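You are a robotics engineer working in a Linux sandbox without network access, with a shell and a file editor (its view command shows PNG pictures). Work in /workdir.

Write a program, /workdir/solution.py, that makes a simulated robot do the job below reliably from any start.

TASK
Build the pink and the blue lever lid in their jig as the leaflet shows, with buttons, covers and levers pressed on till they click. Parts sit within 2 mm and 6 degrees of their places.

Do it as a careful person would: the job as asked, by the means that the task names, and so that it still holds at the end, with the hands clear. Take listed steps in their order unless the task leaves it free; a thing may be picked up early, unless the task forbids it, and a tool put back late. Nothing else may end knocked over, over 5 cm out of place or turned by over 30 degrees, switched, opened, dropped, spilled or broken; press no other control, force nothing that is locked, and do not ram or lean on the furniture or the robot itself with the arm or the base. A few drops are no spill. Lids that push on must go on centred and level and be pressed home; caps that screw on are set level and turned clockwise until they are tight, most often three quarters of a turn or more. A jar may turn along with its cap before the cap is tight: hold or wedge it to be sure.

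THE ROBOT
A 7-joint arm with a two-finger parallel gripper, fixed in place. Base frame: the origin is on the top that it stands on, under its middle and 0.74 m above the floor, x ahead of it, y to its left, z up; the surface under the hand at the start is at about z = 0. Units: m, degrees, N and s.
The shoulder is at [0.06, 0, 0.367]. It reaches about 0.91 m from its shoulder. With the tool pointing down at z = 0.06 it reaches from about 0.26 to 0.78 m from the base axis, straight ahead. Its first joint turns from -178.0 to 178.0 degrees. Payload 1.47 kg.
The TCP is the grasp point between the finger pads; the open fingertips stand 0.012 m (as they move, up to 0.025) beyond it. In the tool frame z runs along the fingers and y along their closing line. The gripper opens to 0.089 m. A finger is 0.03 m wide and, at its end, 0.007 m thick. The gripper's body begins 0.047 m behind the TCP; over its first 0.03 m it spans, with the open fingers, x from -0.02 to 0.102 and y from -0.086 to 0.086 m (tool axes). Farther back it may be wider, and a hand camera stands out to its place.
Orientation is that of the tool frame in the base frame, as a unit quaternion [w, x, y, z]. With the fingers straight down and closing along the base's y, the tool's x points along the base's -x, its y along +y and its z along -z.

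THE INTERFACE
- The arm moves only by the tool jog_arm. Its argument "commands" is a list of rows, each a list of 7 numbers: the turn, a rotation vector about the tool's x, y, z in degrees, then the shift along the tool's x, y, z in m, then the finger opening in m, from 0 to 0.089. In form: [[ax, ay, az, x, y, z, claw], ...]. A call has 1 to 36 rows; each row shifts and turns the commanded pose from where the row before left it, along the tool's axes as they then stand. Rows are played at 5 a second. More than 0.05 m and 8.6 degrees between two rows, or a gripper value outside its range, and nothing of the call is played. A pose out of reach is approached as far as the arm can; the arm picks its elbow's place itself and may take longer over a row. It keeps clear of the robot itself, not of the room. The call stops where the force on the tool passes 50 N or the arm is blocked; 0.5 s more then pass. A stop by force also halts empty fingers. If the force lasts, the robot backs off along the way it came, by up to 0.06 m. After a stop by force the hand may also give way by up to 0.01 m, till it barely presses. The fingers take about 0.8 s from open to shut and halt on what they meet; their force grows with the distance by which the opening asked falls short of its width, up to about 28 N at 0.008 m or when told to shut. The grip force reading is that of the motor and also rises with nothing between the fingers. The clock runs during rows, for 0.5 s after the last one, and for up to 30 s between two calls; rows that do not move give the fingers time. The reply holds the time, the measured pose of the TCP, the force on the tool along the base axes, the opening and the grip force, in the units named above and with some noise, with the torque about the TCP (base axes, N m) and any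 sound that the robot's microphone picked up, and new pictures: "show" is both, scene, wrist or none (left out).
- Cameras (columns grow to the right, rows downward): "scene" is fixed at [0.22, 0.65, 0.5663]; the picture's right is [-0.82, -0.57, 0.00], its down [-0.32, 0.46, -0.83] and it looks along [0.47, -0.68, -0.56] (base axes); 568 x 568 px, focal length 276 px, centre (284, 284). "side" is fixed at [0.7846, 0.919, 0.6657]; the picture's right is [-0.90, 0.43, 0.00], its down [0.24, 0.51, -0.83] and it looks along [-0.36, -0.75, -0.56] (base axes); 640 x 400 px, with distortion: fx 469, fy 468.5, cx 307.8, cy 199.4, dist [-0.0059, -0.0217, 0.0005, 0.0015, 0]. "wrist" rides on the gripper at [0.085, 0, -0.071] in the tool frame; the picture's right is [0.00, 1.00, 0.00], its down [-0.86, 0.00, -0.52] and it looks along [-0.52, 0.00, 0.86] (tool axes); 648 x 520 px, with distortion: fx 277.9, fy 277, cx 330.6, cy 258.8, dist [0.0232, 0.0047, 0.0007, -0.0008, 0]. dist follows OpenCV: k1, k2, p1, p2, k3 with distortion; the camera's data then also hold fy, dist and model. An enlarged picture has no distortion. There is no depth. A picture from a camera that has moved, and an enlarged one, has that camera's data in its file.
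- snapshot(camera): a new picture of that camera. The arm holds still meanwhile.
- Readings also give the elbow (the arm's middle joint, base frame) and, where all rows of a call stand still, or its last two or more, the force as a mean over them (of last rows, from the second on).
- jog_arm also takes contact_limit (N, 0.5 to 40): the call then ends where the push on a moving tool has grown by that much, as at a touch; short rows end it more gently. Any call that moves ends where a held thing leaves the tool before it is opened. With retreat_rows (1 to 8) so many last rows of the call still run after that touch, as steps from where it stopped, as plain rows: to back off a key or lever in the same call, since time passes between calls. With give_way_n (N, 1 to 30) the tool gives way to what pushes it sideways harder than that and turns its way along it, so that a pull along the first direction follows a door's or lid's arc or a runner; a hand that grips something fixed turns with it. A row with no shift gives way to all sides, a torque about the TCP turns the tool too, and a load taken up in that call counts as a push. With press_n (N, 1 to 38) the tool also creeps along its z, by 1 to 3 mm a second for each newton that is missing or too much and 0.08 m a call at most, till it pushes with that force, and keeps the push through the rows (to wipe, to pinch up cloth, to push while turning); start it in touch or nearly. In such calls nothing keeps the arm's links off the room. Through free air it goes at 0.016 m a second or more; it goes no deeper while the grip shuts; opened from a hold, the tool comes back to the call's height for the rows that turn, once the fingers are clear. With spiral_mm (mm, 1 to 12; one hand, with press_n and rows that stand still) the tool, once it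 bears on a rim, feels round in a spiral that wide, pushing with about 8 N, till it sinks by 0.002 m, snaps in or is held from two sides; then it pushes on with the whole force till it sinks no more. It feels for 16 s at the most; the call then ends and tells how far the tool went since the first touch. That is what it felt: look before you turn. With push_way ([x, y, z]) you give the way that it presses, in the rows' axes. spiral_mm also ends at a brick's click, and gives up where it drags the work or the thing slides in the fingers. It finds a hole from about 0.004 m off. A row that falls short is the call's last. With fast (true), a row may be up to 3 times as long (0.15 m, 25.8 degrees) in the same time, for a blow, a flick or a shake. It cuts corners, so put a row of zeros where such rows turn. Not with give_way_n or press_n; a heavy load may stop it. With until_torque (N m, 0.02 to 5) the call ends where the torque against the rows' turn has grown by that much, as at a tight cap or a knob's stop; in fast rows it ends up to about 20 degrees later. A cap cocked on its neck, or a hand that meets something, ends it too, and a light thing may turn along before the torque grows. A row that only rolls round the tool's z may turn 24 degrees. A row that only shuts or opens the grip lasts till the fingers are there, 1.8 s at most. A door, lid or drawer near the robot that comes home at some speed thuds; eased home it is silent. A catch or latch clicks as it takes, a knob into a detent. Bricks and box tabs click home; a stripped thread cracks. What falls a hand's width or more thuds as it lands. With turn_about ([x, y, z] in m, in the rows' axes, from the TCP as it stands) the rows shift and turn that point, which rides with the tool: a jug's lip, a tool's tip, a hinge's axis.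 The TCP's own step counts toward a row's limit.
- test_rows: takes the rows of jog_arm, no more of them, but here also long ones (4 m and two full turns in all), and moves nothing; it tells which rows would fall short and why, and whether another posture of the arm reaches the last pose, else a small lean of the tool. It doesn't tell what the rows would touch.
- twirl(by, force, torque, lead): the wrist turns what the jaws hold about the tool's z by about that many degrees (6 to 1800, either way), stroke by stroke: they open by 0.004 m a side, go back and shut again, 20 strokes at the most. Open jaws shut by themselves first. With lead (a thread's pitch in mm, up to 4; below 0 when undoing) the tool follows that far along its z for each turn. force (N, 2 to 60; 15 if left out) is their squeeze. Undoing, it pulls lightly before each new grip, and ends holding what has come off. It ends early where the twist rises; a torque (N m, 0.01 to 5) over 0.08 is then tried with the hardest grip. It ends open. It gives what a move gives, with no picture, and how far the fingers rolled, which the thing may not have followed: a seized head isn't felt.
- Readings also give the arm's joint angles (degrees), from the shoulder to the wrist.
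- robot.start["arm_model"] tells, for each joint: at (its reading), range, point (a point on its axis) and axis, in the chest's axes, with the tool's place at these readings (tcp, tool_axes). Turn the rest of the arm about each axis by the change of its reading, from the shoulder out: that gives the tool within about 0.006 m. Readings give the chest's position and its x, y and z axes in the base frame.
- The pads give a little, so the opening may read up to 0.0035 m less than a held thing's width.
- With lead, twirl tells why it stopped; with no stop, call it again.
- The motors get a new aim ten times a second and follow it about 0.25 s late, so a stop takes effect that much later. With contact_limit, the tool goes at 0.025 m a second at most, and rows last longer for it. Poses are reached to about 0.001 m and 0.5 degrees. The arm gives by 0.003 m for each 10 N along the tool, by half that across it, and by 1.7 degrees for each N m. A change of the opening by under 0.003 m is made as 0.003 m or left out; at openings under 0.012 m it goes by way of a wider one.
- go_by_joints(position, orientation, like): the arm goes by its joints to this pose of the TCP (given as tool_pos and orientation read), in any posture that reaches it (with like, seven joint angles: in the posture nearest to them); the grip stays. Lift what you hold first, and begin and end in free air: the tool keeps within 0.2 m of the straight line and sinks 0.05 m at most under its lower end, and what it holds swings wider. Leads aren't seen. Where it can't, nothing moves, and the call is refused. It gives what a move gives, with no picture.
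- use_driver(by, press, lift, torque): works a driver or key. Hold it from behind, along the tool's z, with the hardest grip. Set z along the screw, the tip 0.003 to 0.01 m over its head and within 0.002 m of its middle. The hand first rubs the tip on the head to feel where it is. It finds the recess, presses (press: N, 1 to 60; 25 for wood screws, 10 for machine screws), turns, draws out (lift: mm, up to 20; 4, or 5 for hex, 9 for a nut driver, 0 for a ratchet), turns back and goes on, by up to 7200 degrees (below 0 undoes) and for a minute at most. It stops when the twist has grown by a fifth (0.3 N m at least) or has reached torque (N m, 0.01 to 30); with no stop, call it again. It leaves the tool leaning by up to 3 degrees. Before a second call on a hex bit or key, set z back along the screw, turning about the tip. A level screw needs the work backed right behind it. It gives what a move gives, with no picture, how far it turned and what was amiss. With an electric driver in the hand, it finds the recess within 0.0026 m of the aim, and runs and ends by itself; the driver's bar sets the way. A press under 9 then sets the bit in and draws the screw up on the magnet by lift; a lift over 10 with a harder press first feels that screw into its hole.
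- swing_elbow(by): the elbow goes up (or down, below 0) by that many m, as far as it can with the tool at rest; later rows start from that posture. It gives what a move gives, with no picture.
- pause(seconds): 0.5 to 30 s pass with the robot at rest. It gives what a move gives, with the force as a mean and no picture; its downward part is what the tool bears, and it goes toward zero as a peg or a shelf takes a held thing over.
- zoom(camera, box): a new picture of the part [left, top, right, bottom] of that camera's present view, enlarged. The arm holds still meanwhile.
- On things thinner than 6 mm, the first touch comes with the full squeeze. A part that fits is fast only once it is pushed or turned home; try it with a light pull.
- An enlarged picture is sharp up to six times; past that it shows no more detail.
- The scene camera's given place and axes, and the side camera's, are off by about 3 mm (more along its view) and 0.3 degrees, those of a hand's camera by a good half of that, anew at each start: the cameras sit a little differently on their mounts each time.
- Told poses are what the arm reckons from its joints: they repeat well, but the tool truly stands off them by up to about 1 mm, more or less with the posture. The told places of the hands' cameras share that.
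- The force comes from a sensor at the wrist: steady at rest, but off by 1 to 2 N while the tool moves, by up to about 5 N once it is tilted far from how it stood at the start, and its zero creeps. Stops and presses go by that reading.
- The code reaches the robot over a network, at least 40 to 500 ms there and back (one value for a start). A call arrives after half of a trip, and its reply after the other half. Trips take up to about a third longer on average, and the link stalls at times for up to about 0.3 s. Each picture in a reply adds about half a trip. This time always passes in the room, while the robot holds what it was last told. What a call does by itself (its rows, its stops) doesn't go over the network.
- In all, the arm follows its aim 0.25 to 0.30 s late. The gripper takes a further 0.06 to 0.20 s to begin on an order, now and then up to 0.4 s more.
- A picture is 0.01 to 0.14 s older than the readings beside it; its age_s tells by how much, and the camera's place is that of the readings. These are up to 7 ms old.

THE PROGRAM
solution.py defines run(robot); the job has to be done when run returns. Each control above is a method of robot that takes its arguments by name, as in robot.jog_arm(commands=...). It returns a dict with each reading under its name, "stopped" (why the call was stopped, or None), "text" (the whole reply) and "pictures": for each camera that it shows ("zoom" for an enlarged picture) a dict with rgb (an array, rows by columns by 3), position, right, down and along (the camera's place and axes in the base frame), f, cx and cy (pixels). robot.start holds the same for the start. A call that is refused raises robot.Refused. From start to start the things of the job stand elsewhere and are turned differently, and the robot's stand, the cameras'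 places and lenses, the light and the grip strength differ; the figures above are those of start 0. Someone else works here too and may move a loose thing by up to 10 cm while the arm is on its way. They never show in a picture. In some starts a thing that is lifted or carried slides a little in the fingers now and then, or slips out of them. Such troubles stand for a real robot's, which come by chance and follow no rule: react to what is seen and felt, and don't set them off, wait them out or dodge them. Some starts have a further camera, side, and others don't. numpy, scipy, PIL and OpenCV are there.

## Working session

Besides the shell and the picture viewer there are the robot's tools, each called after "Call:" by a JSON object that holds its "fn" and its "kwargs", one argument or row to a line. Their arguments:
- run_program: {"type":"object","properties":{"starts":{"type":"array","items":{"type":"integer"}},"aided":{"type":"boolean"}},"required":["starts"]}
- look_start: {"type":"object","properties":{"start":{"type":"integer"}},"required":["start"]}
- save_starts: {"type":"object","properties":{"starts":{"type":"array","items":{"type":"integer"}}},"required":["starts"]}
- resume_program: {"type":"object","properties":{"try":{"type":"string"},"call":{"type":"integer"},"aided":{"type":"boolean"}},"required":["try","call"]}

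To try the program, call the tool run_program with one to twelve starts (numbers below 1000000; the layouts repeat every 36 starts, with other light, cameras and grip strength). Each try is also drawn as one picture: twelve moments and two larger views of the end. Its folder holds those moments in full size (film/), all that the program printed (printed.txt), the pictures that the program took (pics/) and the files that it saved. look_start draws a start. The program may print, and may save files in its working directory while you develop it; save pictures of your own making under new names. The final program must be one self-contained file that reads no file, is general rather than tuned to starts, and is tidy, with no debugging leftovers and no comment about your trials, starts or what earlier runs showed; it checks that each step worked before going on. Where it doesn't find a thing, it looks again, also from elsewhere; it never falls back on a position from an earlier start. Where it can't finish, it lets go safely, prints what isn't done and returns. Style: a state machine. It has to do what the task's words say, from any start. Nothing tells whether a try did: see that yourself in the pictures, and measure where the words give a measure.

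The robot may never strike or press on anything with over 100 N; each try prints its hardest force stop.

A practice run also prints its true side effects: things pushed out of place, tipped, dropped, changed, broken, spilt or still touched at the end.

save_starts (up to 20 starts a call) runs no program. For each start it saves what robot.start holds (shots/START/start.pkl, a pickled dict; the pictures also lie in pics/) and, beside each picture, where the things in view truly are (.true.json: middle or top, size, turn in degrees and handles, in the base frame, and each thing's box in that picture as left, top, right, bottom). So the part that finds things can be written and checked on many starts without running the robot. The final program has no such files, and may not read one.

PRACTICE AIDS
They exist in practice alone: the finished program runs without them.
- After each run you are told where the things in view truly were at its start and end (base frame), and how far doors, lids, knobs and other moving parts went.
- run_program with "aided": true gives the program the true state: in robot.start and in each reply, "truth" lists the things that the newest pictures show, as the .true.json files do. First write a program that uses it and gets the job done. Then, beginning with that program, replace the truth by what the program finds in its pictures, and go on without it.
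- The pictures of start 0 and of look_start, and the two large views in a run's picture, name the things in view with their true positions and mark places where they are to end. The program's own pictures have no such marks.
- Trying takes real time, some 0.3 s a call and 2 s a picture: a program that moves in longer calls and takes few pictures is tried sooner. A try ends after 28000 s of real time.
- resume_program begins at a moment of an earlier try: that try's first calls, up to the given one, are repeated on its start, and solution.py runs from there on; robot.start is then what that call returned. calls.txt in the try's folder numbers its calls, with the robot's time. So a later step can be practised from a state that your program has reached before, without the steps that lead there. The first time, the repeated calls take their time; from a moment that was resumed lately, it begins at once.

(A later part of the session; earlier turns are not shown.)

```bash
cd /workdir/dev; cat src/e_finding.py src/g_scouting.py
```

```text
# ----------------------------------------------------------------- finding

def find_leaflet(views):
    """Tries every place and heading for a sheet that is brighter than what lies round it."""
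    up = unit(np.array([0, -149, 266]))
    corners = [Y * 95 + X * x + up * s for x, s in ((-210, 0), (210, 0), (210, 305), (-210, 305))]
    border = strokes(zip(corners, np.roll(corners, -1, 0)), 50)
    outward = 16 * np.cross(border[:, 3:], np.cross(X, up))
    grid = np.array(list(product(range(-300, 900, 20), range(-800, 800, 20), [0])))
    places = grid[abs(norm(grid - PIVOT, axis=1) - 580) < 280]
    headings = np.arange(0, 360, 5)
    scores = np.zeros((len(headings), len(places)))
    for view in views:
        bright = cv2.blur(cv2.morphologyEx(view.rgb.min(-1), cv2.MORPH_CLOSE, np.ones((3, 3))), (3, 3)) / np.float32(80)
        for row, heading in zip(scores, headings):
            facing = (view.eye - places) @ compass(heading + 90) > 0
            probes = places[facing, None] + moved(turned(Z, heading), border[:, :3] + [outward, -outward])[:, None]
            if facing.any():
                outer, inner = (cv2.remap(bright, view.project(side).astype(np.float32), None, cv2.INTER_LINEAR,
                                          borderValue=np.nan) for side in probes)
                row[facing] += np.nan_to_num(np.clip(inner - outer, -1, 1)).mean(1)
    row, column = np.unravel_index(scores.argmax(), scores.shape)
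    away = (PIVOT - places[column]) @ compass(headings[row] + 90) < 0
    pose = frame(places[column], Z * (headings[row] + 180 * away))
    return fit(LEAFLET, pose, views, (12, 12, 0, 0, 0, 3))


def lying(shape, turn, heading, place):
    """The pose in which the shape, turned so, lies on the bench with its middle over the place."""
    pose = turned(Z, heading) @ frame(turn=turn)
    return frame([*(place - moved(pose, shape.middle))[:2], -moved(pose, shape.corners)[:, 2].min()]) @ pose


Match = namedtuple("Match", "pose area share shown")


class Patch:
    """The part of a view round one spot that is not bench top, at about a pixel to the millimetre."""

    def __init__(self, view, spot, clear, size):
        self.view, self.bench = view, clear
        rows, columns = np.nonzero(spot)
        self.place = view.on_level(np.array([columns.mean(), rows.mean()]), 8)
        self.zoom = min(1, 1.3 / view.scale(self.place), 200 / size / view.scale(self.place))
        self.unit = self.zoom * view.scale(self.place)
        rim = size * view.scale(self.place)
        self.corner = np.array([columns.min(), rows.min()]) - rim
        self.size = np.int32((np.array([np.ptp(columns), np.ptp(rows)]) + 2 * rim) * self.zoom)
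        self.clear, self.spot = self.cut(clear), self.cut(spot)
        self.covered = self.cut(view.covered) * self.clear

    def cut(self, picture):
        shift = np.c_[np.eye(2), -self.corner] * self.zoom
        return cv2.warpAffine(cv2.blur(np.float32(picture), (round(1 / self.zoom),) * 2), shift, tuple(self.size))

    def evidence(self, colour):
        """Above zero where a pixel speaks for a thing of this colour, below where it speaks against one."""
        return self.covered * (1.2 * self.cut(self.view.colours[colour]) + 0.8) - self.clear

    def match(self, shape, pose, evidence, slide=True):
        """The pose slid to where its silhouette gathers most evidence."""
        outlines = [(outline - self.corner) * self.zoom for outline in self.view.outlines(shape, pose)]
        low, high = np.floor(np.vstack(outlines).min(0)), np.ceil(np.vstack(outlines).max(0))
        if (high - low >= self.size - 1).any():
            return Match(pose, 0, 0, 0)
        mask = np.float32(painted([outline - low for outline in outlines], np.int32(high - low + 1)))
        sums = cv2.matchTemplate(evidence, mask, cv2.TM_CCORR)
        if slide:
            sums *= cv2.matchTemplate(self.spot, mask, cv2.TM_CCORR) > 0.3 * min(mask.sum(), self.spot.sum())
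            x, y = cv2.minMaxLoc(sums)[3]
            middle = moved(pose, shape.middle)
            pose = frame(self.view.on_level(self.view.project(middle) + ((x, y) - low) / self.zoom, middle[2]) - middle) @ pose
        else:
            x, y = np.int32(low.clip(0, np.array(sums.shape[::-1]) - 1))
        shown = (self.clear[y:y + mask.shape[0], x:x + mask.shape[1]] * mask).sum() / mask.sum()
        return Match(pose, sums[y, x] / self.unit ** 2, sums[y, x] / mask.sum() / max(shown, 0.5), shown)

    def guesses(self, kind):
        """For each way in which a kind can lie: its colour, the evidence for it and its matches, the best first."""
        colour = max(kind.colours, key=lambda name: (self.evidence(name) * self.spot).sum())
        evidence = self.evidence(colour)
        if (evidence.clip(0) * self.spot).sum() < 0.12 * (kind.shape.radius * self.unit) ** 2:
            return
        groups = []
        for turn in kind.lies:
            level = max(np.abs(turn)) in (0, 180)
            count = 1 if kind.is_round and level else 12 if kind.shape.radius < 12 else 36 if kind.name != "jig" else 72
            groups.append([self.match(kind.shape, lying(kind.shape, turn, heading, self.place), evidence)
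                           for heading in np.arange(count) * 360 / count])
        for matches in [sum(groups, [])] if kind.name == "spring" else groups:
            yield colour, evidence, sorted(matches, key=lambda match: -match.area)

    def refined(self, kind, match, evidence, screens):
        """A match's pose fitted to the picture's details, and the match for that pose."""
        if kind.name == "spring":
            return fit_coil(self.view, moved(match.pose, SPRING.middle), self.bench), match
        level = kind.is_round and abs(match.pose[2, 2]) > 0.99
        turn, loose = 0 if level else 8 if kind.shape.radius < 100 else 3, kind.name == "lever"
        found = fit(kind.shape, match.pose, [self.view], (1.5, 1.5, 5 * loose, 2 * loose, 6 * loose, turn), screens,
                    axes=turned(Z, heading_of(match.pose[:3, 0])))
        return found, self.match(kind.shape, found.pose, evidence, slide=False)


def support_of(shape, pose, view, screens, blur, zone=None):
    """The share of the shape's visible edges, or of those in a zone, that have an edge of the picture within the blur."""
    points, normals = sight_lines(view, shape, pose, screens)
    if zone:
        inside = zone.distance(moved(inverse(pose), points)) < 0
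        points, normals = points[inside], normals[inside]
    if len(points) < 5:
        return 0
    scale = view.scale(points)
    offsets, weights = view.edges_near(view.project(points), normals, 3 * blur * np.median(scale))
    return (weights * np.exp(-0.5 * (offsets / scale[:, None] / blur) ** 2)).max(1).mean()


def pointed(cover, view):
    """A cover's pose, or that pose turned by half: whichever has pointer and open end where the view shows them."""
    return max((cover.pose, cover.pose @ turned(Z, 180)), key=lambda pose: support_of(COVER, pose, view, (), 0.8, SLOT_ENDS))


def fit_coil(view, place, bench):
    """How a spring stands or lies near the place. The support tells how like its wire the picture is there."""
    scale = view.scale(place)
    zoom = min(1.5, 4 / scale)
    corner, fine = view.project(place) - 17 * scale, scale * zoom
    half = int(12.5 * fine)
    wire = np.float32(view.contrasts[..., 0] + 0.3 * view.contrasts[..., 1].clip(0)) * bench
    wire = cv2.warpAffine(cv2.GaussianBlur(wire, (0, 0), 0.4 / zoom), np.c_[np.eye(2), -corner] * zoom, (int(34 * fine),) * 2)
    fits = []
    for (tilt, heading), roll in product([(0, 0), *product([90], range(0, 180, 5))], range(0, 360, 30)):
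        pose = lying(SPRING, Y * tilt, heading, place) @ turned(Z, roll)
        middle = moved(pose, SPRING.middle)
        pixels = (view.project(moved(pose, COIL)) - view.project(middle)) * zoom + half
        drawn = cv2.polylines(np.zeros((2 * half, 2 * half), np.uint8), [np.int32(8 * pixels)], False, 255,
                              max(1, round(0.9 * fine)), cv2.LINE_AA, 3)
        drawn = cv2.GaussianBlur(np.float32(drawn), (0, 0), 0.2 * fine + 0.3)
        _, likeness, _, offset = cv2.minMaxLoc(cv2.matchTemplate(wire, drawn, cv2.TM_CCOEFF_NORMED))
        shift = view.on_level(corner + np.add(offset, half) / zoom, middle[2]) - middle
        fits.append(Fit(frame(shift) @ pose, likeness - 0.48 - 0.03 * (tilt > 0), 0))
    return max(fits, key=lambda found: found.support)


def explain(patch, kinds, screens):
    """The thing that accounts best for the patch, or None."""
    view, ranked = patch.view, [(0, None)]
    guesses = [(kind, *guess) for kind in kinds for guess in patch.guesses(kind)]
    most = max([1, *(matches[0].area for *_, matches in guesses if matches[0].share > 0.3)])
    for kind, colour, evidence, matches in guesses:
        least, share = max(0.75 * most, 0.8 * matches[0].area, 1), 0.22 if kind.name == "spring" else 0.35
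        matches = [match for match in matches if match.area > least and match.share > share - 0.05]
        matches.sort(key=lambda match: -support_of(kind.shape, match.pose, view, screens, 1.2))
        for match in matches[:1 if kind.is_round else 3]:
            found, match = patch.refined(kind, match, evidence, screens)
            if match.share > share and found.support > 0.15:
                weight = min(view.scale(patch.place), 4) * match.shown ** 3
                merit = match.area / most + found.support + 0.12 * (tilt_of(found.pose) < 40)
                ranked.append((merit, Thing(kind.name, kind.shape, found.pose, colour=colour, weight=weight)))
                ranked[-1][1].info = (round(match.area), round(float(match.share), 2), round(float(match.shown), 2), round(float(found.support), 2))  #dbg
    top, best = max(ranked, key=lambda pair: pair[0])
    for merit, thing in ranked[1:]:
        if thing.name == best.name and abs(tilt_of(thing.pose) - tilt_of(best.pose)) > 45 and merit > top - 0.3:
            best.rivals.append(thing.pose)
    return best


def bench_pixels(view, screens, bench):
    """The pixels that look at the bench top past the screens, and not too flatly."""
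    places = view.on_level(np.stack(np.meshgrid(*map(np.arange, view.size)), -1), 0)
    on_bench = (BENCH.distance(moved(inverse(bench), places)) < 0) & (norm(places - view.eye, axis=-1) < 3 * view.eye[2])
    hidden = cv2.dilate(np.uint8(view.silhouette([*view.screens, *screens], 1.5)), disc(1.5 * view.bench_scale))
    return on_bench & (hidden == 0)


def sightings(view, kinds, screens, clear):
    """The things of these kinds that lie in the clear pixels, and the places of doubtful spots."""
    scale = view.bench_scale
    left = cv2.morphologyEx(np.uint8((view.covered > 0.5) & clear), cv2.MORPH_CLOSE, disc(scale))
    radii = [kind.shape.radius for kind in kinds]
    things, doubts = [], []
    while True:
        left = cv2.morphologyEx(left, cv2.MORPH_OPEN, disc(1.3 * scale))
        count, labels, stats, _ = cv2.connectedComponentsWithStats(left)
        if count < 2 or stats[1:, 4].max() < (0.8 * min(radii) * scale) ** 2:
            return things, doubts
        spot = labels == 1 + stats[1:, 4].argmax()
        patch = Patch(view, spot, clear, 1.5 * max(radii))
        thing = explain(patch, kinds, [*screens, *things])
        taken = view.silhouette([thing], 1) if thing else spot
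        if not (taken & spot).any():
            thing, taken = None, spot
        if thing and view.frames(thing.corners).mean() > 0.9:
            things.append(thing)
        else:
            doubts.append(thing.middle if thing else patch.place)
        clear = clear & ~taken
        left[taken] = 0


def fit_held(part, view, hand, pivot):
    """Where a held part is: as it was taken, or else slid down between the fingers."""
    axes, turn = turned(Z, heading_of(hand[:3, 1]) - 90), 0.7 * (not KINDS[part.name].is_round)
    found = fit(part.shape, part.pose, [view], (0.3, 0.4, 1, 0.5, 2, turn), axes=axes, pivot=pivot)
    for drop in (3, 8, 13, 18):
        if found.support < 0.42:
            slid = fit(part.shape, raised(part.pose, -drop), [view], (0.4, 0.4, 2.5, 0.5, 5, turn), axes=axes, pivot=pivot)
            found = slid if slid.support > found.support + 0.07 else found
    return found


def fit_lie(part, views, screens):
    """How a part lies: as it seemed to or like one of its rivals, whichever both views bear out."""
    fits = [fit(part.shape, pose, views, (1.5, 1.5, 0, 0, 0, 8), screens) for pose in (part.pose, *part.rivals)]
    note('  lies', *(f'{show(f.pose)} {f.support:.2f};' for f in fits))  #dbg
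    return max(fits, key=lambda found: found.support).pose


def fit_lever(lever, views, screens):
    """How a lever lies: on any of its faces, flat on the bench or else propped up on something."""
    heading, ray = heading_of(lever.pose[:3, 0]), views[0].eye - lever.middle
    ranked = []
    for turn, rise in product(KINDS["lever"].lies, (0, 6, 13)):
        height = moved(lying(LEVER, turn, 0, 0 * Z), LEVER.middle)[2] + rise
        pose = raised(lying(LEVER, turn, heading, lever.middle + ray / ray[2] * (height - lever.middle[2])), rise)
        spread = (3, 3, 3, 6, 8, 3) if rise else (3, 3, 0.4, 0.5, 0.5, 3)
        found = fit(LEVER, pose, views, spread, screens, axes=turned(Z, heading))
        sunk = max(0, -1.5 - moved(found.pose, LEVER.corners)[:, 2].min())
        ranked.append((found.support + 0.04 * (not rise) - 0.05 * sunk, found.pose))
    note('  stereo', *(f'{show(p)} {s:.2f};' for s, p in sorted(ranked, key=lambda pair: -pair[0])[:1]), np.round([100 * s for s, p in ranked]))  #dbg
    return max(ranked, key=lambda pair: pair[0])[1]


def label_contrast(jig, views):
    """By how much the label at the jig's +x is redder than the other one."""
    lines = [moved(jig, spaced((x - 23, 46, 12), (x + 23, 46, 12), 2)) for x in (55, -55)]
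    pink, blue = (np.median([cv2.remap(view.tones[..., 0], np.float32([view.project(line)]), None, cv2.INTER_LINEAR)
                             for view in views]) for line in lines)
    return pink - blue


def tint_of(view, thing):
    """How bright and creamy a pale thing looks against the bench."""
    _, bright, blue = np.median(view.contrasts[view.silhouette([thing])], 0)
    return bright - 10 * blue
# ---------------------------------------------------------------- scouting

Outlook = namedtuple("Outlook", "pose window shown")
SURE = 0.5  # the weight from which a sighting is trusted


class Scout:
    """Looks over the bench and keeps the room's list of loose things up to date."""
    WINDOWS = {300: (168, 20, 492, 280), 210: (116, 2, 544, 345)}  # by the hand's height

    def __init__(self, pilot, eye, leaflet):
        self.pilot, self.room, self.eye, self.leaflet = pilot, pilot.room, eye, leaflet
        self.kinds = [JIG_KIND]
        grid = moved(leaflet.pose, np.array(list(product(range(-570, 571, 30), range(-70, 621, 30), [0]))))
        free = (LEAFLET.distance(moved(inverse(leaflet.pose), grid)) > 12) & (STAND.distance(grid + 85 * Z) > 0)
        self.spots = grid[free & (norm(grid - PIVOT, axis=1) < 850)]
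        self.outlooks = list(self.find_outlooks())

    def find_outlooks(self):
        azimuths = heading_of(self.spots.mean(0) - PIVOT) + np.arange(-105, 106, 15)
        for azimuth, radius, height, spin in product(azimuths, (230, 300, 380, 470, 560, 650), self.WINDOWS,
                                                     (0, -80, 80, -150, 150)):
            pose, window = from_polar(azimuth, radius, height, 0, 0, spin), self.WINDOWS[height]
            view = self.eye.preview(pose)
            pixels = view.project(self.spots)
            shown = ((pixels > np.add(window[:2], 14)) & (pixels < (window[2] - 14, min(window[3] - 14, 290)))).all(1)
            if shown.any() and self.pilot.hand_clearance(pose, OPEN) > 12:
                shown[shown] = view.shows(self.spots[shown] + 4 * Z, self.room.screens())
                yield Outlook(pose, window, shown)

    def search(self, found=None, focus=None):
        """Looks from one outlook after another, first round the focus, till found() holds, and tells whether it does.

        With nothing to be found, it looks till it has covered the bench.
        """
        weights = np.ones(len(self.spots))
        if focus is not None:
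            weights = 0.03 + np.exp(-norm((self.spots - focus)[:, :2], axis=1) / 90)
        for thing in self.room.loose:  # so that what is seen now counts for more
            thing.weight = min(thing.weight, 1)
        outlooks, pictures, checked = list(self.outlooks), 0, []
        while outlooks and pictures < 24:
            here = polar(self.pilot.arm.aim)
            efforts = 1 + abs(np.array([polar(outlook.pose) for outlook in outlooks]) - here) @ [0.01, 0, 0, 0, 0, 0.001]
            gains = np.array([weights[outlook.shown].sum() for outlook in outlooks])
            if found() if found else gains.max() < 20:
                break
            outlook = outlooks.pop((gains / efforts).argmax())
            if not self.pilot.try_travel(outlook.pose, OPEN):
                continue
            pictures += 1
            _, doubts = self.register(self.eye.take(outlook.window))
            weights[outlook.shown] *= 0.02
            for doubt in doubts[:3]:
                known = any(thing.stands_over(doubt) and thing.weight > SURE for thing in self.room.loose)
                if not (known or found and found()) and sum(norm(doubt - place) < 25 for place in checked) < 2:
                    checked.append(doubt)
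                    self.register(self.eye.look_round(doubt, 40 + max(kind.shape.radius for kind in self.kinds)))
        return found and found()

    def visit(self, part):
        """Goes to a near outlook that shows as much as may be of the part against the bench."""
        def drawback(pose):
            view = self.eye.preview(pose)
            behind = moved(inverse(self.leaflet.pose), view.on_level(view.project(points), 0))
            shown = view.shows(points, self.room.screens()) & (BENCH.distance(behind) < 0)
            return norm(view.eye - part.middle) - 600 * shown.mean()
        points = moved(part.pose, part.shape.bounds.corners) + 8 * CUBE * (1, 1, 0)
        near = norm(self.spots - part.middle, axis=1).argsort()[:4]
        poses = [outlook.pose for outlook in self.outlooks if outlook.shown[near].any()]
        if not any(self.pilot.try_travel(pose, OPEN) for pose in sorted(poses, key=drawback)):
            self.room.loose.remove(part)
            raise NoWay("there is no place to look at it from")

    def register(self, view):
        """Takes in what the view shows; gives the things seen and the doubtful places."""
        found = fit(LEAFLET, self.leaflet.pose, [view], (4, 4, 0, 0, 0, 0.8), self.room.screens(self.leaflet))
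        if found.seen * view.bench_scale > 500 and found.support > 0.5:
            self.leaflet.pose, self.leaflet.margin = found.pose, 2
        screens = self.room.screens()
        clear = bench_pixels(view, screens, self.leaflet.pose)
        things, doubts = sightings(view, self.kinds, screens, clear)
        known = [old for old in self.room.loose if not self.is_gone(old, view, clear)]
        fresh = []
        for thing in things:
            same = [old for old in known if old.overlaps(thing)]
            if thing.name == "cover" and tilt_of(thing.pose) < 40:
                thing.pose = pointed(thing, view)
            if thing.name == "lever":
                thing.tints = [tint_of(view, thing), *(tint for old in same for tint in old.tints)]
            if all(thing.weight > 0.7 * old.weight for old in same):
                known = [old for old in known if old not in same]
                fresh.append(thing)
        self.room.loose = known + fresh
        note('  seen', *(f'{t.name} {t.colour} {show(t.pose)} {t.info} w{t.weight:.1f}{"" if t in fresh else " (old)"};' for t in things), 'doubts', *(d[:2].round() for d in doubts))  #dbg
        return things, doubts

    def examine(self, part):
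        """The part as a close look from here shows it, or None."""
        self.room.loose.remove(part)
        view = self.eye.look_round(part.middle, part.shape.radius + 38)
        things = [thing for thing in self.register(view)[0] if thing in self.room.loose
                  and (thing.name, thing.colour) == (part.name, part.colour)]
        found = min(things, key=lambda thing: norm(thing.middle - part.middle), default=None) or self.follow(part, view)
        if found:
            found.examined, found.weight = True, max(found.weight, 1)
            found.tints += part.tints * found.stands_over(part.middle)
            if found.name == "lever" or found.rivals:
                self.look_again(found, view)
        return found

    def follow(self, part, view):
        """The part where its edges show near its last place, though its colour does not; or None."""
        found = fit(part.shape, part.pose, [view], (2, 2, 0, 0, 0, 3), self.room.screens())
        note('  follow', show(found.pose), '%.2f' % found.support)  #dbg
        part = replace(part, pose=found.pose, tints=[], rivals=[])
        mistaken = [thing for thing in self.room.loose if thing.overlaps(part)]
        if found.support < (0.45 if mistaken else 0.35):
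            return None
        self.room.loose = [part, *(thing for thing in self.room.loose if thing not in mistaken)]
        return part

    def look_again(self, part, view):
        """Settles with a second view, from the side, how a part lies."""
        start, is_lever = self.pilot.arm.aim, part.name == "lever"
        across = unit(np.cross(part.pose[:3, 0], Z)) if is_lever else start[:3, 1]
        poses = [frame(across * side + Z * rise) @ start for rise in (10, 40) for side in (70, -70, 45, -45)]
        if any(self.pilot.hand_clearance(pose, self.pilot.arm.gap) > 10 and self.eye.preview(pose).frames(part.corners).all()
               and self.pilot.try_travel(pose) for pose in poses):
            views = [view, self.eye.look_round(part.middle, part.shape.radius + 25)]
            part.pose = (fit_lever if is_lever else fit_lie)(part, views, self.room.screens())
            self.pilot.travel(start)

    @staticmethod
    def is_gone(thing, view, clear):
        """Whether the view shows bare bench where the thing was."""
        if not view.frames(thing.corners).all():
            return False
        pixels = view.silhouette([thing])
        return clear[pixels].mean() > 0.7 and view.covered[pixels & clear].mean() < 0.15
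```

```bash
cd /workdir/dev; cat src/c_vision.py src/f_moving.py; cat x_drop.py
```

```text
# ---------------------------------------------------------------- pictures

CUBE = np.array(list(product((-1, 1), repeat=3)))


def painted(outlines, size):
    mask = np.zeros(tuple(size[::-1]), np.uint8)
    for outline in outlines:
        cv2.fillConvexPoly(mask, np.int32(outline.clip(-6e4, 6e4) * 8), 1, shift=3)
    return mask


def disc(radius):
    return cv2.getStructuringElement(cv2.MORPH_ELLIPSE, (2 * round(min(radius, 20)) + 1,) * 2)


class View:
    """A picture, freed of distortion, with its camera's pose and the screens that hide parts of it."""

    def __init__(self, picture, pose=None, screens=()):
        self.rgb = np.ascontiguousarray(picture["rgb"], np.uint8)
        self.size = np.array(self.rgb.shape[1::-1])
        self.focal = picture["f"]
        self.centre = np.array([picture["cx"], picture["cy"]]) - 0.5
        if "dist" in picture:
            ideal = np.array([[self.focal, 0, self.centre[0]], [0, self.focal, self.centre[1]], [0, 0, 1]])
            lens = ideal * np.diag([0, picture["fy"] / self.focal - 1, 0]) + ideal
            self.rgb = cv2.undistort(self.rgb, lens, np.array(picture["dist"]), None, ideal)
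        if pose is None:
            axes = np.column_stack([picture["right"], picture["down"], picture["along"]])
            pose = frame(np.array(picture["position"]) * 1000, Rotation.from_matrix(axes).as_rotvec(degrees=True))
        self.pose = pose
        self.screens = list(screens)

    @property
    def eye(self):
        return place_of(self.pose)

    def project(self, points):
        local = (np.asarray(points) - self.eye) @ self.pose[:3, :3]
        return self.centre + self.focal * local[..., :2] / np.maximum(local[..., 2:], 1)

    def on_level(self, pixels, height):
        """Where the rays through the pixels meet a level plane."""
        flat = (np.asarray(pixels) - self.centre) / self.focal
        rays = np.concatenate([flat, np.ones_like(flat[..., :1])], -1) @ self.pose[:3, :3].T
        return self.eye + rays * (height - self.eye[2]) / np.minimum(rays[..., 2:], -0.05)

    def scale(self, points):
        """Pixels to the millimetre at the points."""
        return self.focal / np.maximum((np.asarray(points) - self.eye) @ self.pose[:3, 2], 1)

    @property
    def bench_scale(self):
        return self.scale(self.on_level(self.size / 2, 0))

    def frames(self, points):
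        pixels = self.project(points)
        return ((pixels > 3) & (pixels < self.size - 4)).all(-1)

    def shows(self, points, screens=()):
        """Which points lie in the picture and behind none of the screens."""
        shown = self.frames(points)
        for screen in [*self.screens, *screens]:
            back = inverse(screen.pose)
            shown[shown] = ~screen.shape.hides(moved(back, points[shown]), moved(back, self.eye))
        return shown

    @cached_property
    def slopes(self):
        """The colours' slopes along the rows and along the columns, in units of the picture's grain."""
        smooth = cv2.GaussianBlur(self.rgb.astype(np.float32), (0, 0), 1.0)
        across, down = (cv2.Sobel(smooth, -1, *order, scale=1 / 8) for order in ((1, 0), (0, 1)))
        grain = 1.0 + 1.5 * np.median(norm(across[::4, ::4], axis=-1))
        return across / grain, down / grain

    @cached_property
    def tones(self):
        """Each pixel's redness, brightness and blueness, as logarithms."""
        red, green, blue = np.log(cv2.GaussianBlur(self.rgb.astype(np.float32), (0, 0), 1) + 10).transpose(2, 0, 1)
        return np.dstack([red - green, green, blue - green])

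    @cached_property
    def contrasts(self):
        """How each pixel's tones differ from those of the green bench top round it."""
        red, _, blue = self.tones.transpose(2, 0, 1)
        green = (red < -0.22) & (red + blue < -0.18)
        usual = np.median(blue[green]) if green.any() else 0
        top = cv2.erode(np.uint8(green & (cv2.blur(blue, (5, 5)) < usual + 0.05)), np.ones((7, 7)))
        sums = cv2.resize(np.dstack([self.tones, np.ones_like(red)]) * top[..., None], None, fx=0.125, fy=0.125,
                          interpolation=cv2.INTER_AREA)
        sums = cv2.GaussianBlur(sums, (0, 0), 2.5) + 0.01 * cv2.GaussianBlur(sums, (0, 0), 12) + 1e-5 * sums.mean((0, 1))
        return self.tones - cv2.resize(sums[..., :3] / (sums[..., 3:] + 1e-12), tuple(self.size))

    @cached_property
    def covered(self):
        """How surely each pixel shows something else than the bench top, from 0 to 1; slits and bores count as covered."""
        red, bright, blue = self.contrasts.transpose(2, 0, 1)
        strangeness = np.maximum(red + 0.8 * blue.clip(0) + 0.3 * (bright - 0.15).clip(0), 2.4 * cv2.blur(blue, (3, 3)))
        covered = np.clip(strangeness / 0.16 - 0.5, 0, 1)
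        covered = cv2.morphologyEx(covered, cv2.MORPH_CLOSE, disc(1.2 * self.bench_scale))
        _, labels, stats, _ = cv2.connectedComponentsWithStats(np.uint8(covered < 0.7))
        return np.maximum(covered, ((stats[:, 4] < 90 * self.bench_scale ** 2)[labels]) & (labels > 0))

    @cached_property
    def colours(self):
        """For each colour's name the pixels that may have it. Glare turns any colour white."""
        red, _, blue = self.tones.transpose(2, 0, 1)
        bright = self.contrasts[..., 1]
        plain = (red > -0.13) & (red < 0.18) & (abs(blue) < 0.18)
        glare = 0.7 * (plain & (bright > 0.5))
        glints = cv2.dilate(cv2.morphologyEx(bright, cv2.MORPH_TOPHAT, disc(2 * self.bench_scale)), disc(2 * self.bench_scale))
        return {"pale": plain * np.clip(1 + 2 * bright, 0, 1), "black": plain * np.clip(-8 * bright, 0, 1),
                "grey": 1.0 * (red < 0.18), "wire": (red < 0.18) * np.clip(8 * glints - 0.6, 0, 1),
                "orange": 1.0 * ((red > 0.2) & (blue < -0.15)),
                "red": np.maximum((red > 0.35) & (blue > -0.22), 0.5 * (red > 0.12)),
                "pink": np.maximum((red > 0.1) & (red < 0.75) & (blue > -0.15), glare),
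                "blue": np.maximum((red < -0.03) & (blue - red > 0.12), glare)}

    def outlines(self, shape, pose, grow=0):
        """Convex polygons that make up the silhouette of the shape, grown by so much."""
        steps = grow * CUBE if grow else np.zeros((1, 3))
        solids = [self.ahead(moved(pose, solid[:, None] + steps).reshape(-1, 3)) for solid in shape.solids]
        return [cv2.convexHull(np.float32(self.project(corners)))[:, 0] for corners in solids if len(corners)]

    def ahead(self, corners):
        """The corners of as much of a convex solid as lies ahead of the camera."""
        depths = (corners - self.eye) @ self.pose[:3, 2] - 25
        front = depths > 0
        shares = depths[front, None] / (depths[front, None] - depths[~front])
        cuts = corners[front, None] + shares[..., None] * (corners[~front] - corners[front, None])
        return np.vstack([corners[front], cuts.reshape(-1, 3)])

    def silhouette(self, things, grow=0):
        """The pixels that the things cover, each grown by so many times its margin."""
        return painted([outline for thing in things for outline in
                        self.outlines(thing.shape, thing.pose, grow * thing.margin)], self.size) > 0

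    def edges_near(self, pixels, normals, reach):
        """Offsets and weights of the four clearest edges that cross each pixel's normal within reach."""
        steps = np.arange(-np.ceil(reach) - 1, np.ceil(reach) + 1.1, 0.7)
        spots = (pixels[:, None] + normals[:, None] * steps[:, None]).astype(np.float32)
        across, down = (cv2.remap(slope, spots, None, cv2.INTER_LINEAR) for slope in self.slopes)
        nx, ny = normals.astype(np.float32).T[:, :, None, None]
        strength = norm(across * nx + down * ny, axis=-1)
        aligned = np.maximum(strength - 1.2 * norm(down * nx - across * ny, axis=-1), 0)[:, 1:-1]
        before, here, after = strength[:, :-2], strength[:, 1:-1], strength[:, 2:]
        weights = ((here > before) & (here >= after)) * aligned ** 2 / (aligned ** 2 + 1 + 2 * aligned)
        offsets = steps[1:-1] + 0.35 * (before - after) / np.minimum(before - 2 * here + after, -1e-6)
        best = np.argsort(-weights, axis=1)[:, :4]
        return np.take_along_axis(offsets, best, 1).clip(-999, 999), np.take_along_axis(weights, best, 1)


Fit = namedtuple("Fit", "pose support seen")


def sight_lines(view, shape, pose, screens):
    """The shape's visible edge points and, for each, the normal in the picture."""
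    lines = shape.lines(moved(inverse(pose), view.eye))
    points, tangents = moved(pose, lines[:, :3]), lines[:, 3:] @ pose[:3, :3].T
    along = view.project(points + 0.1 * tangents) - view.project(points)
    keep = view.shows(points, [Thing("", shape, pose), *screens]) & (norm(along, axis=1) > 0.03 * view.scale(points))
    return points[keep], unit(along[keep]) @ [[0, 1], [-1, 0]]


def fit(shape, pose, views, spread, screens=(), axes=SAME, pivot=None, mount_spread=(0,) * 6):
    """Moves a shape till its edges lie on those in the views.

    The spread says how far off the pose may be: three shifts along the axes, and three turns about
    them through the pivot. With a mount_spread the views' common camera mount is corrected as well.
    The support is the share of the visible edges that were found.
    """
    spreads = np.array([*spread, *mount_spread], float)
    free = spreads > 0
    pivot = shape.middle if pivot is None else pivot
    basis = axes[:3, :3]
    total = np.zeros(free.sum())
    random = np.random.default_rng(0)
    support = seen = 0
    for scatter, starts in ((1, 60), (0.4, 20), (0.1, 1), (0.03, 1)):
        origin = moved(pose, pivot)
        gathered = []
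        for view in views:
            points, normals = sight_lines(view, shape, pose, screens)
            if len(points) < 5:
                continue
            pixels, scale = view.project(points), view.scale(points)
            slant = -((pixels - view.centre) * normals).sum(1) / view.focal
            pull = np.c_[normals, slant] @ view.pose[:3, :3].T
            effect = np.c_[pull @ basis, np.radians(np.cross(points - origin, pull)) @ basis,
                           -pull @ view.pose[:3, :3], -np.radians(np.cross(points - view.eye, pull)) @ view.pose[:3, :3]]
            effect = effect[:, free] * spreads[free]
            blur = max(0.2, 0.8 / np.median(scale))
            reach = 2.2 * scatter * np.percentile(norm(effect, axis=1), 90) + 4 * blur
            offsets, weights = view.edges_near(pixels, normals, reach * np.median(scale))
            gathered.append((effect, offsets / scale[:, None], weights, np.full(len(points), blur)))
        if not gathered:
            return Fit(pose, 0, 0)
        effect, offsets, weights, blur = (np.concatenate(column) for column in zip(*gathered))
        tries = scatter * random.normal(size=(starts, len(total))) * (np.arange(starts) > 0)[:, None]
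        step, support = settle(effect, offsets, weights, blur, tries, total, scatter)
        seen = len(effect) * shape.step
        total += step
        change = np.zeros(12)
        change[free] = step * spreads[free]
        pose = frame(origin + basis @ change[:3], basis @ change[3:6]) @ frame(-origin) @ pose
        for view in views:
            view.pose = view.pose @ frame(change[6:9], change[9:])
    return Fit(pose, support, seen)


def settle(effect, offsets, weights, blur, tries, total, scatter):
    """Lets each try slide onto the nearest edges; gives the best one and its support."""
    count = effect.shape[1]
    worth = min(0.25, 60 / len(effect))
    products = (effect[:, :, None] * effect[:, None]).reshape(len(effect), -1)
    wide = 0.4 * scatter * np.percentile(norm(effect, axis=1), 75)
    for share in (1, 0.7, 0.5, 0.3, 0.15, 0, 0, 0):
        width = blur + share * wide
        misses = offsets - (tries @ effect.T)[..., None]
        pulls = weights * np.exp(-0.5 * (misses / width[:, None]) ** 2)
        held = pulls.sum(-1)
        trust = worth * np.minimum(held, 1) / width ** 2
        miss = (pulls * misses).sum(-1) / (held + 1e-9)
        stiffness = (trust @ products).reshape(-1, count, count) + np.eye(count)
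        tries = tries + np.linalg.solve(stiffness, ((trust * miss) @ effect - total - tries)[..., None])[..., 0]
    found = pulls.max(-1)
    best = np.argmax(worth * found.sum(1) - 0.25 * ((total + tries) ** 2).sum(1))
    return tries[best], found[best].mean()


# ------------------------------------------------------------------ moving

class Trouble(Exception):
    """A step did not go as it should."""


class NoWay(Trouble):
    """There is no free way to a pose; nothing has moved."""


class Room:
    """The things that are known to be there: those that stay, and those that lie loose on the bench."""

    def __init__(self):
        self.table = Thing("table", TABLE, SAME, 0)
        self.stand = Thing("stand", STAND, SAME, 4)
        self.fixed = [self.table, self.stand, Thing("pole", POLE, frame((-100, 163, 0)), 5)]
        self.loose = []

    def named(self, name):
        return [thing for thing in self.loose if thing.name == name]

    def screens(self, *but):
        return [thing for thing in self.fixed if thing not in but and thing.name not in ("table", "walls")]

    def clearance(self, balls, but=()):
        """How far the balls are from the things, beyond their margins; 40 at most."""
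        points, radii = balls[:, :3], balls[:, 3]
        middle = points.mean(0)
        reach = (norm(points - middle, axis=1) + radii).max()
        least = 40
        for thing in self.fixed + self.loose:
            limit = thing.shape.radius + thing.margin + least
            if thing not in but and norm(thing.middle - middle) < limit + reach:
                local = moved(inverse(thing.pose), points)
                near = thing.shape.bounds.distance(local) - radii < thing.margin + least
                if near.any():
                    least = min(least, (thing.shape.distance(local[near]) - radii[near]).min() - thing.margin)
        return least


class Pilot:
    """Plans and makes the moves that keep clear of the room. The load is a thing whose pose is that in the hand."""
    TOP = 330

    def __init__(self, arm, room):
        self.arm, self.room = arm, room
        self.load = None

    def hand_clearance(self, pose, gap, but=(), load=None):
        balls = hand_balls(round(gap))
        if load:
            balls = np.vstack([balls, np.c_[load.corners, np.zeros(len(load.shape.corners))]])
        return self.room.clearance(np.c_[moved(pose, balls[:, :3]), balls[:, 3]], but)

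    def arm_clearance(self, joints):
        return self.room.clearance(self.arm.chain.balls(joints), [self.room.stand])

    def reaches(self, *poses):
        postures = (self.arm.chain.plain(pose) for pose in poses)
        return all(joints is not None and abs(joints[6]) < 162 and self.arm_clearance(joints) > 3 for joints in postures)

    def passable(self, postures, gap, berth):
        """Whether the way is free; toward its ends the hand may come closer to things than the berth."""
        least = min(0, self.arm_clearance(postures[0]) - 3)
        if any(self.arm_clearance(joints) < least for joints in postures):
            return False
        poses = [self.arm.chain.forward(joints)[0] for joints in postures]
        gone = np.r_[0, np.cumsum(norm(np.diff(place_of(np.array(poses)), axis=0), axis=1))]
        first, last = (self.hand_clearance(pose, gap, load=self.load) - 1.5 for pose in (poses[0], poses[-1]))
        needs = np.minimum(berth, np.minimum(first + 0.1 * gone, last + 0.1 * (gone[-1] - gone)))
        return all(self.hand_clearance(pose, gap, load=self.load) >= need for pose, need in zip(poses, needs))

    def route(self, goal, gap):
        """The lowest way to the goal, as poses that lead up, postures that lead across and poses that lead down."""
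        chain, aim = self.arm.chain, self.arm.aim
        ends, step = (polar(aim), polar(goal)), 20 if self.load else 36
        if (abs(ends[1] - ends[0]) < [10, 120, 120, 20, 20, 45]).all():
            postures = chain.follow([aim, *line(aim, goal, 12)], self.arm.joints)
            if postures and self.passable(postures, gap, 12):
                return line(aim, goal, step), [], []
        level = max(ends[0][2], ends[1][2], 75)
        heights = [*sorted({min(level + rise, max(level, self.TOP)) for rise in (0, 30, 70, 130, 330)}), 150]
        rings = (0, 999), (300, 580), (390, 400), (280, 290)
        for berth, height, (near, far), upright in product((12, 2), heights, rings, (False, True)):
            first, last = (from_polar(azimuth, np.clip(radius, near, far), height, *np.array(lean) * (not upright), spin)
                           for azimuth, radius, _, *lean, spin in ends)
            up = chain.follow([aim, *sweep(aim, first, 18)], self.arm.joints)
            posture = chain.plain(last) if up else None
            down = posture is not None and chain.follow(sweep(last, goal, 18), posture)
            for stops in chain.crossings(up[-1], posture) if down else ():
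                if self.passable(up + between(*stops) + down, gap, berth):
                    return sweep(aim, first, step), stops[1:], sweep(last, goal, step)
        raise NoWay("there is no free way for the arm")

    def travel(self, goal, claw=None):
        """Goes to the goal, with the fingers at this opening."""
        arm = self.arm
        up, across, down = self.route(goal, max(arm.gap, claw or 0))
        up = [] if claw in (None, arm.claw) and agree(arm.aim, up[-1], 1, 1) else up
        arrived = arm.play(up, claw)
        if self.load:  # a load is carried gently, in short steps
            across = between(arm.joints, *across)[:0:-3][::-1]
        arrived = arrived and all(arm.take_posture(joints) for joints in across)
        if not (arrived and (agree(arm.aim, goal, 1, 1) or arm.play(down))):
            raise Trouble(f"the arm {arm.stopped}")
        arm.trim()

    def try_travel(self, goal, claw=None):
        """Goes to the goal if there is a way, and tells whether there was."""
        try:
            if not self.reaches(goal):
                return False
            self.travel(goal, claw)
        except NoWay:
            return False
        return True


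class Eye:
    """The hand's camera."""

    def __init__(self, robot, arm):
        self.robot, self.arm = robot, arm
        self.plain = View(robot.start["pictures"]["wrist"])
        self.mount = inverse(arm.pose) @ self.plain.pose

    def preview(self, pose):
        """The plain view's geometry with the hand in this pose."""
        self.plain.pose = pose @ self.mount
        return self.plain

    def take(self, window):
        """An enlarged picture of the window, taken at rest."""
        self.arm.rest()
        picture = self.robot.zoom(camera="wrist", box=[int(side) for side in window])["pictures"]["zoom"]
        hand = Thing("hand", hand_shape(round(self.arm.gap)), self.arm.pose)
        view = View(picture, self.arm.pose @ self.mount, [hand])
        keep(view, self.arm)  #dbg
        return view

    def look(self, points):
        """A picture that just holds the points."""
        plain = self.preview(self.arm.pose)
        pixels = plain.project(points.reshape(-1, 3))
        size = plain.size * np.clip((np.ptp(pixels, axis=0) / plain.size).max(), 1 / 6, 0.98)
        corner = np.clip((pixels.min(0) + pixels.max(0) - size) / 2, 1, plain.size - size - 1)
        return self.take([*corner, *(corner + size)])

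    def look_round(self, place, radius):
        return self.look(place + radius * compass(np.arange(0, 360, 30)))
DROPS = {("spring", "pink"): "tip", ("spring", "blue"): "tip", ("button", "pink"): "tip", ("button", "blue"): "tip",
         ("valve", "pink"): "tip", ("valve", "blue"): "move", ("seal", "pink"): "move", ("stopper", "pink"): "move",
         ("cover", "pink"): "move", ("lever", "pink"): "move", ("lever", "blue"): "tip"}
_carry = Job.carry
def carry(self):
    how = DROPS.pop((self.stage.part, self.colour), None)
    if not how:
        return _carry(self)
    arm = self.arm
    if how == "tip":
        goal = arm.aim @ turned(Y, 50 - np.degrees(np.arcsin(arm.aim[2, 0])))
        if not self.pilot.try_travel(goal):
            note('DROP no tip')
    way = unit((self.jig.middle - place_of(arm.aim)) * (1, 1, 0))
    poses = line(arm.aim, frame(40 * way) @ arm.aim, 10 if how == "tip" else 20)
    arm.play(poses[:1]); arm.play(poses[1:], self.hold.grip.width + 15)
    note('DROP', how, place_of(arm.pose))
    raise Trouble("dropped on purpose")
Job.carry = carry
```

```bash
cd /workdir/runs/032_start28; ls | head -20; ls | wc -l; grep -n -E "STATE|TROUBLE|plan |grasped|DROP|way" log.txt | cut -c1-170 | tail -90
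```

```text
calls.txt
film
film.png
log.txt
pics
printed.txt
solution.py
st
v001.pkl
v001.png
v002.pkl
v002.png
v003.pkl
v003.png
v004.pkl
v004.png
v005.pkl
v005.png
v006.pkl
v006.png
94
191:STATE recover valve blue 160 s call 127
193:STATE set_down valve blue 161 s call 128
194:  way Turnover(lean=np.int64(-14), roll=0, tilt=np.int64(0), cost=np.float64(0.014331857729798897))
212:STATE choose valve blue 170 s call 143
225:plan valve [248.7 -45.5  17.7 116.3  51.2 -84.5] [-22.2 181.1  29.6 -13.1   4.8  69.8] open 21 cost 55.3 False
226:STATE approach valve blue 189 s call 152
233:plan valve [250.2 -45.3  17.7 125.8  38.6 -91.4] [-20.9 176.   29.6 -11.5   8.   55. ] open 21 cost 55.1 False
234:STATE grasp valve blue 195 s call 157
238:grasped 6.8999999999999995 [-0.1 -0.3 -0.1  0.2  0.   0.1]
240:STATE set_down valve blue 200 s call 161
241:  way Turnover(lean=np.int64(-14), roll=0, tilt=np.int64(108), cost=np.float64(29.174000063782486))
260:STATE choose valve blue 217 s call 178
261:plan valve [298.8 219.6  17.7  48.5  99.6 -35.2] [ 36.6 323.5  30.8  28.    0.7  91.5] open 21 cost 36.6 False
262:STATE approach valve blue 217 s call 178
269:plan valve [299.5 218.6  17.7  48.3  99.6 -35.1] [ 36.3 323.5  30.8  28.    0.9  91.9] open 21 cost 35.9 False
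270:STATE grasp valve blue 222 s call 183
274:grasped 6.8999999999999995 [ 0.2 -0.3  0.1 -0.1 -0.3 -0. ]
276:STATE set_down valve blue 226 s call 187
277:  way Turnover(lean=np.int64(-47), roll=0, tilt=np.int64(0), cost=np.float64(17.40038283718314))
297:STATE choose valve blue 245 s call 205
298:plan valve [301.2 214.1   0.    0.    0.    0. ] [ 41.6 322.6  48.7  -0.    0.   -1.6] open 21 cost 0.0 True
299:STATE approach valve blue 246 s call 205
304:plan valve [301.1 214.5   0.    0.    0.    0. ] [ 41.7 322.7  48.7  -0.    0.   -1.7] open 21 cost 0.0 True
305:STATE grasp valve blue 249 s call 208
308:grasped 6.8999999999999995 [-0.   0.3  0.2 -0.2 -0.1 -0.2]
310:STATE carry valve blue 253 s call 211
318:STATE line_up valve blue 259 s call 218
323:STATE insert valve blue 261 s call 220
331:STATE release valve blue 267 s call 226
337:STATE next_step valve blue 269 s call 230
338:STATE choose seal pink 269 s call 230
339:plan seal [597.1 143.3   0.    0.    0.    0. ] [ 14.9 555.9  29.4  -0.    0.   -4.9] open 28 cost 0.1 True
340:STATE approach seal pink 269 s call 230
347:plan seal [598.3 144.4   0.    0.    0.    0. ] [ 15.  557.3  29.4  -0.    0.   -5. ] open 28 cost 0.0 True
348:STATE grasp seal pink 275 s call 235
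352:grasped 13.2 [-0.  -0.3  0.3 -0.1  0.1 -0.2]
354:STATE carry seal pink 280 s call 239
357:DROP move [559.9 132.2  89.5]
358:TROUBLE dropped on purpose
359:STATE recover seal pink 282 s call 241
361:STATE set_down seal pink 282 s call 242
362:  way Turnover(lean=np.float64(0.10394118619704229), roll=0, tilt=0, cost=0)
374:STATE choose seal pink 288 s call 252
375:plan seal [542.3 107.7  11.    0.  180.    0. ] [ 13.7 489.4  32.6 -50.2 -24.8 -63.7] open 48 cost 39.5 False
376:STATE approach seal pink 290 s call 252
383:plan seal [541.  108.7  11.    0.  180.    0. ] [ 13.8 488.3  32.6 -50.3 -24.7 -63.8] open 48 cost 38.5 False
384:STATE grasp seal pink 295 s call 257
388:grasped 16.8 [ 0.5 -0.1  0.7 -0.1 -0.  -0. ]
391:TROUBLE the fingers did not close on it
392:STATE recover seal pink 299 s call 262
394:STATE choose seal pink 300 s call 263
395:plan seal [541.  108.7  11.    0.  180.    0. ] [ 13.7 493.6  33.7 -49.9   3.2 -93.7] open 48 cost 42.8 False
396:STATE approach seal pink 301 s call 263
403:plan seal [542.  108.6  11.    0.  180.    0. ] [ 13.7 494.6  33.7 -49.9   3.2 -93.7] open 48 cost 42.0 False
404:STATE grasp seal pink 305 s call 268
408:grasped 16.400000000000002 [-0.  -0.6 -0.2 -0.1  0.1 -0.1]
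411:TROUBLE the fingers did not close on it
412:STATE recover seal pink 311 s call 273
414:STATE choose seal pink 311 s call 274
415:plan seal [542.  108.6  11.    0.  180.    0. ] [ 11.6 490.1  32.6  52.1 -20.6  68.4] open 48 cost 45.7 False
416:STATE approach seal pink 312 s call 274
426:plan seal [542.8 107.5  11.    0.  180.    0. ] [ 11.4 490.7  32.6  52.1 -20.4  68.6] open 48 cost 43.9 False
427:STATE grasp seal pink 321 s call 282
431:grasped 16.400000000000002 [ 0.4  0.4 -0.3 -0.1 -0.   0. ]
434:TROUBLE the fingers did not close on it
435:STATE recover seal pink 327 s call 287
437:STATE choose seal pink 327 s call 288
438:plan seal [542.8 107.5  11.    0.  180.    0. ] [  13.4  499.3   35.7  -41.8   27.5 -123.4] open 41 cost 51.0 False
439:STATE approach seal pink 329 s call 288
448:plan seal [543.8 109.2  11.    0.  180.    0. ] [  13.5  500.6   35.7  -41.7   27.6 -123.5] open 41 cost 49.0 False
449:STATE grasp seal pink 338 s call 295
453:grasped 16.400000000000002 [ 0.2 -0.4 -0.5  0.1  0.  -0.1]
456:TROUBLE the fingers did not close on it
457:STATE recover seal pink 343 s call 300
459:STATE choose seal pink 344 s call 301
460:plan seal [543.8 109.2  11.    0.  180.    0. ] [ 13.8 491.2  32.6 -50.3 -24.7 -63.8] open 48 cost 53.2 False
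461:STATE approach seal pink 345 s call 301
468:plan seal [543.3 108.9  11.    0.  180.    0. ] [ 13.8 490.6  32.6 -50.2 -24.7 -63.8] open 48 cost 52.5 False
469:STATE grasp seal pink 351 s call 306
472:grasped 16.400000000000002 [-0.1 -0.1  0.2 -0.  -0.1 -0.2]
475:TROUBLE the fingers did not close on it
476:STATE recover seal pink 357 s call 310
478:STATE choose seal pink 358 s call 311
479:plan seal [543.3 108.9  11.    0.  180.    0. ] [ 13.7 495.9  33.7 -49.9   3.2 -93.7] open 48 cost 55.6 False
480:STATE approach seal pink 360 s call 311
487:plan seal [544.  108.5  11.    0.  180.    0. ] [ 13.6 496.5  33.7 -49.9   3.2 -93.6] open 48 cost 55.2 False
488:STATE grasp seal pink 368 s call 316
491:grasped 16.0 [-0.6 -0.8 -0.6  0.1  0.2  0.2]
494:TROUBLE the fingers did not close on it
495:STATE give_up seal pink 374 s call 320
```

```bash
cd /workdir/dev; cat dbg.py; cat dv.py; cat lg.sh
```

```text
import pickle as _pk, time as _tm
_N=[0]; _T0=_tm.time(); np.set_printoptions(precision=1,suppress=True,linewidth=220)
def show(T): return np.r_[place_of(T),turn_of(T)].round(1)
def note(*a):
    with open('log.txt','a') as f: print(*a,file=f)
def trace(arm,r):
    note('   t%.1f'%r.get('time',0),polar(arm.pose).round(1),'J',arm.joints.round(0),'F',arm.force.round(1),'g%.1f'%arm.gap,r.get('heard',''),r['stopped'] or '', 'REACH' if 'reach' in r['text'] else '')
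def keep(view,arm):
    _N[0]+=1; note('   view',_N[0])
    cv2.imwrite('v%03d.png'%_N[0],view.rgb[...,::-1])
    _pk.dump(dict(f=view.focal,cx=view.centre[0]+.5,cy=view.centre[1]+.5,pose=view.pose,hand=arm.pose,gap=arm.gap),open('v%03d.pkl'%_N[0],'wb'))
import io as _io, base64 as _b64, zlib as _zl, os as _os
class Counted:
    def __init__(s,robot,n=0): s.robot,s.n,s.start,s.Refused=robot,n,robot.start,robot.Refused
    def __getattr__(s,name):
        def call(**k):
            s.n+=1; return getattr(s.robot,name)(**k)
        return call
class _P(_pk.Pickler):
    def persistent_id(s,o):
        if isinstance(o,Counted): return ('robot',)
        if isinstance(o,(Shape,Kind)) or isinstance(o,type) and o.__name__ in globals() and o.__module__==Job.__module__:
            for k,v in globals().items():
                if v is o: return ('g',k)
            if isinstance(o,Kind): return ('kind',o.name)
        if isinstance(o,Stage): return ('stage',o.part)
        if isinstance(o,Grip): return ('grip',*[(k,i) for k in GRIPS for i,g in enumerate(GRIPS[k]) if g is o][0])
        if isinstance(o,list) and o and isinstance(o[0],Outlook): return ('none',)
        if isinstance(o,np.ndarray) and o.size>1e5: return ('none',)
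def snap(job,state):
    _os.makedirs('st',exist_ok=True)
    b=_io.BytesIO(); _P(b).dump((job,state.__name__,_N[0]))
    open('st/%03d_%s.pkl'%(job.robot.n,state.__name__),'wb').write(_zl.compress(b.getvalue()))
def restore(robot,blob,n):
    robot=Counted(robot,n)
    class U(_pk.Unpickler):
        def persistent_load(s,p):
            return {'robot':lambda:robot,'g':lambda:globals()[p[1]],'kind':lambda:KINDS[p[1]],'none':lambda:None,
                    'stage':lambda:[t for t in STAGES if t.part==p[1]][0],'grip':lambda:GRIPS[p[1]][p[2]]}[p[0]]()
    job,name,_N[0]=U(_io.BytesIO(_zl.decompress(blob))).load()
    if job.scout: job.scout.outlooks=list(job.scout.find_outlooks())
    return job,name
def run(robot):
    job=Job(Counted(robot)); job.run(job.find_bench)
import json,glob,sys,pickle,time,os
_src=''.join(open(f).read() for f in sorted(glob.glob('/workdir/dev/src/*.py')))
exec(compile(_src,'/tmp/all.py','exec')); open('/tmp/all.py','w').write(_src)
np.set_printoptions(precision=2,suppress=True,linewidth=200)
def picture(f):
    j=json.load(open(f.replace('.png','.json'))); j['rgb']=cv2.imread(f)[...,::-1].copy()
    return j
def load(f,mount=SAME):
    v=View(picture(f)); v.told=v.pose; v.pose=v.pose@mount; return v
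def overlay(view,items,sc=1.0,text=None,col=(0,255,0)):
    im=cv2.resize(view.rgb[...,::-1],None,fx=sc,fy=sc,interpolation=cv2.INTER_AREA if sc<1 else cv2.INTER_CUBIC).copy()
    items=[t if isinstance(t,Thing) else Thing('',*t) for t in items]
    for k,t in enumerate(items):
        P,n=sight_lines(view,t.shape,t.pose,[it for j,it in enumerate(items) if j!=k])
        for u in view.project(P): cv2.circle(im,tuple(int(a) for a in ((u+.5)*sc-.5)*16),9,col,-1,cv2.LINE_AA,4)
    if text: cv2.putText(im,str(text),(3,14),0,.5,(0,255,255),1,cv2.LINE_AA)
    return im
def sheet(ims,cols=3,out='/tmp/a.png'):
    h=max(i.shape[0] for i in ims); w=max(i.shape[1] for i in ims); cols=min(cols,len(ims))
    S=np.zeros((h*((len(ims)+cols-1)//cols),w*cols,3),np.uint8)
    for k,i in enumerate(ims): S[k//cols*h:k//cols*h+i.shape[0],k%cols*w:k%cols*w+i.shape[1]]=i
    cv2.imwrite(out,S)
def show(T): return np.r_[place_of(T),turn_of(T)].round(2)
CAM=np.eye(4); CAM[:3,:3]=Rotation.from_matrix(np.array([[0,1,0],[-0.8563,0,-0.5165],[-0.5165,0,0.8563]]).T).as_matrix(); CAM[:3,3]=(85,0,-71)
def hand_of(v): return v.told@inverse(CAM)
def trace(*a): pass
def start(i): return pickle.load(open(f'/workdir/shots/{i}/start.pkl','rb'))
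class Dummy:
    class Refused(Exception): pass
    def __init__(s,i): s.start=start(i)
def saved(f):
    d=pickle.load(open(f.replace('.png','.pkl'),'rb')); d['rgb']=cv2.imread(f)[...,::-1].copy()
    v=View(d,d['pose'],[Thing('hand',hand_shape(round(d['gap'])),d['hand'])]); v.hand=d['hand']; v.gap=d['gap']; v.name=f; return v
_d=open('/workdir/dev/dbg.py').read(); _keep=(show,trace)
exec(_d[:_d.index('def run(')]); show,trace=_keep
def note(*a): print(*a)
def state(run,call,name='*'):
    f=sorted(glob.glob(f'/workdir/runs/{run}/st/{call:03d}_{name}.pkl'),key=os.path.getmtime)[0]
    return restore(Dummy(0),open(f,'rb').read(),call)[0]
#!/bin/bash
# lg.sh run from to [width]
grep -v '^   t' /workdir/runs/$1/log.txt | awk -v a="$2" -v b="$3" '$0~a{f=1} $0~b{if(f&&n++>0||f&&$0!~a)exit} f' | sed -e 's/  */ /g' -e 's/\[ /[/g' | awk '/^ view/{v=$2;next} {if(v){printf "v%s ",v;v=""} print}' | cut -c1-${4:-170}
```

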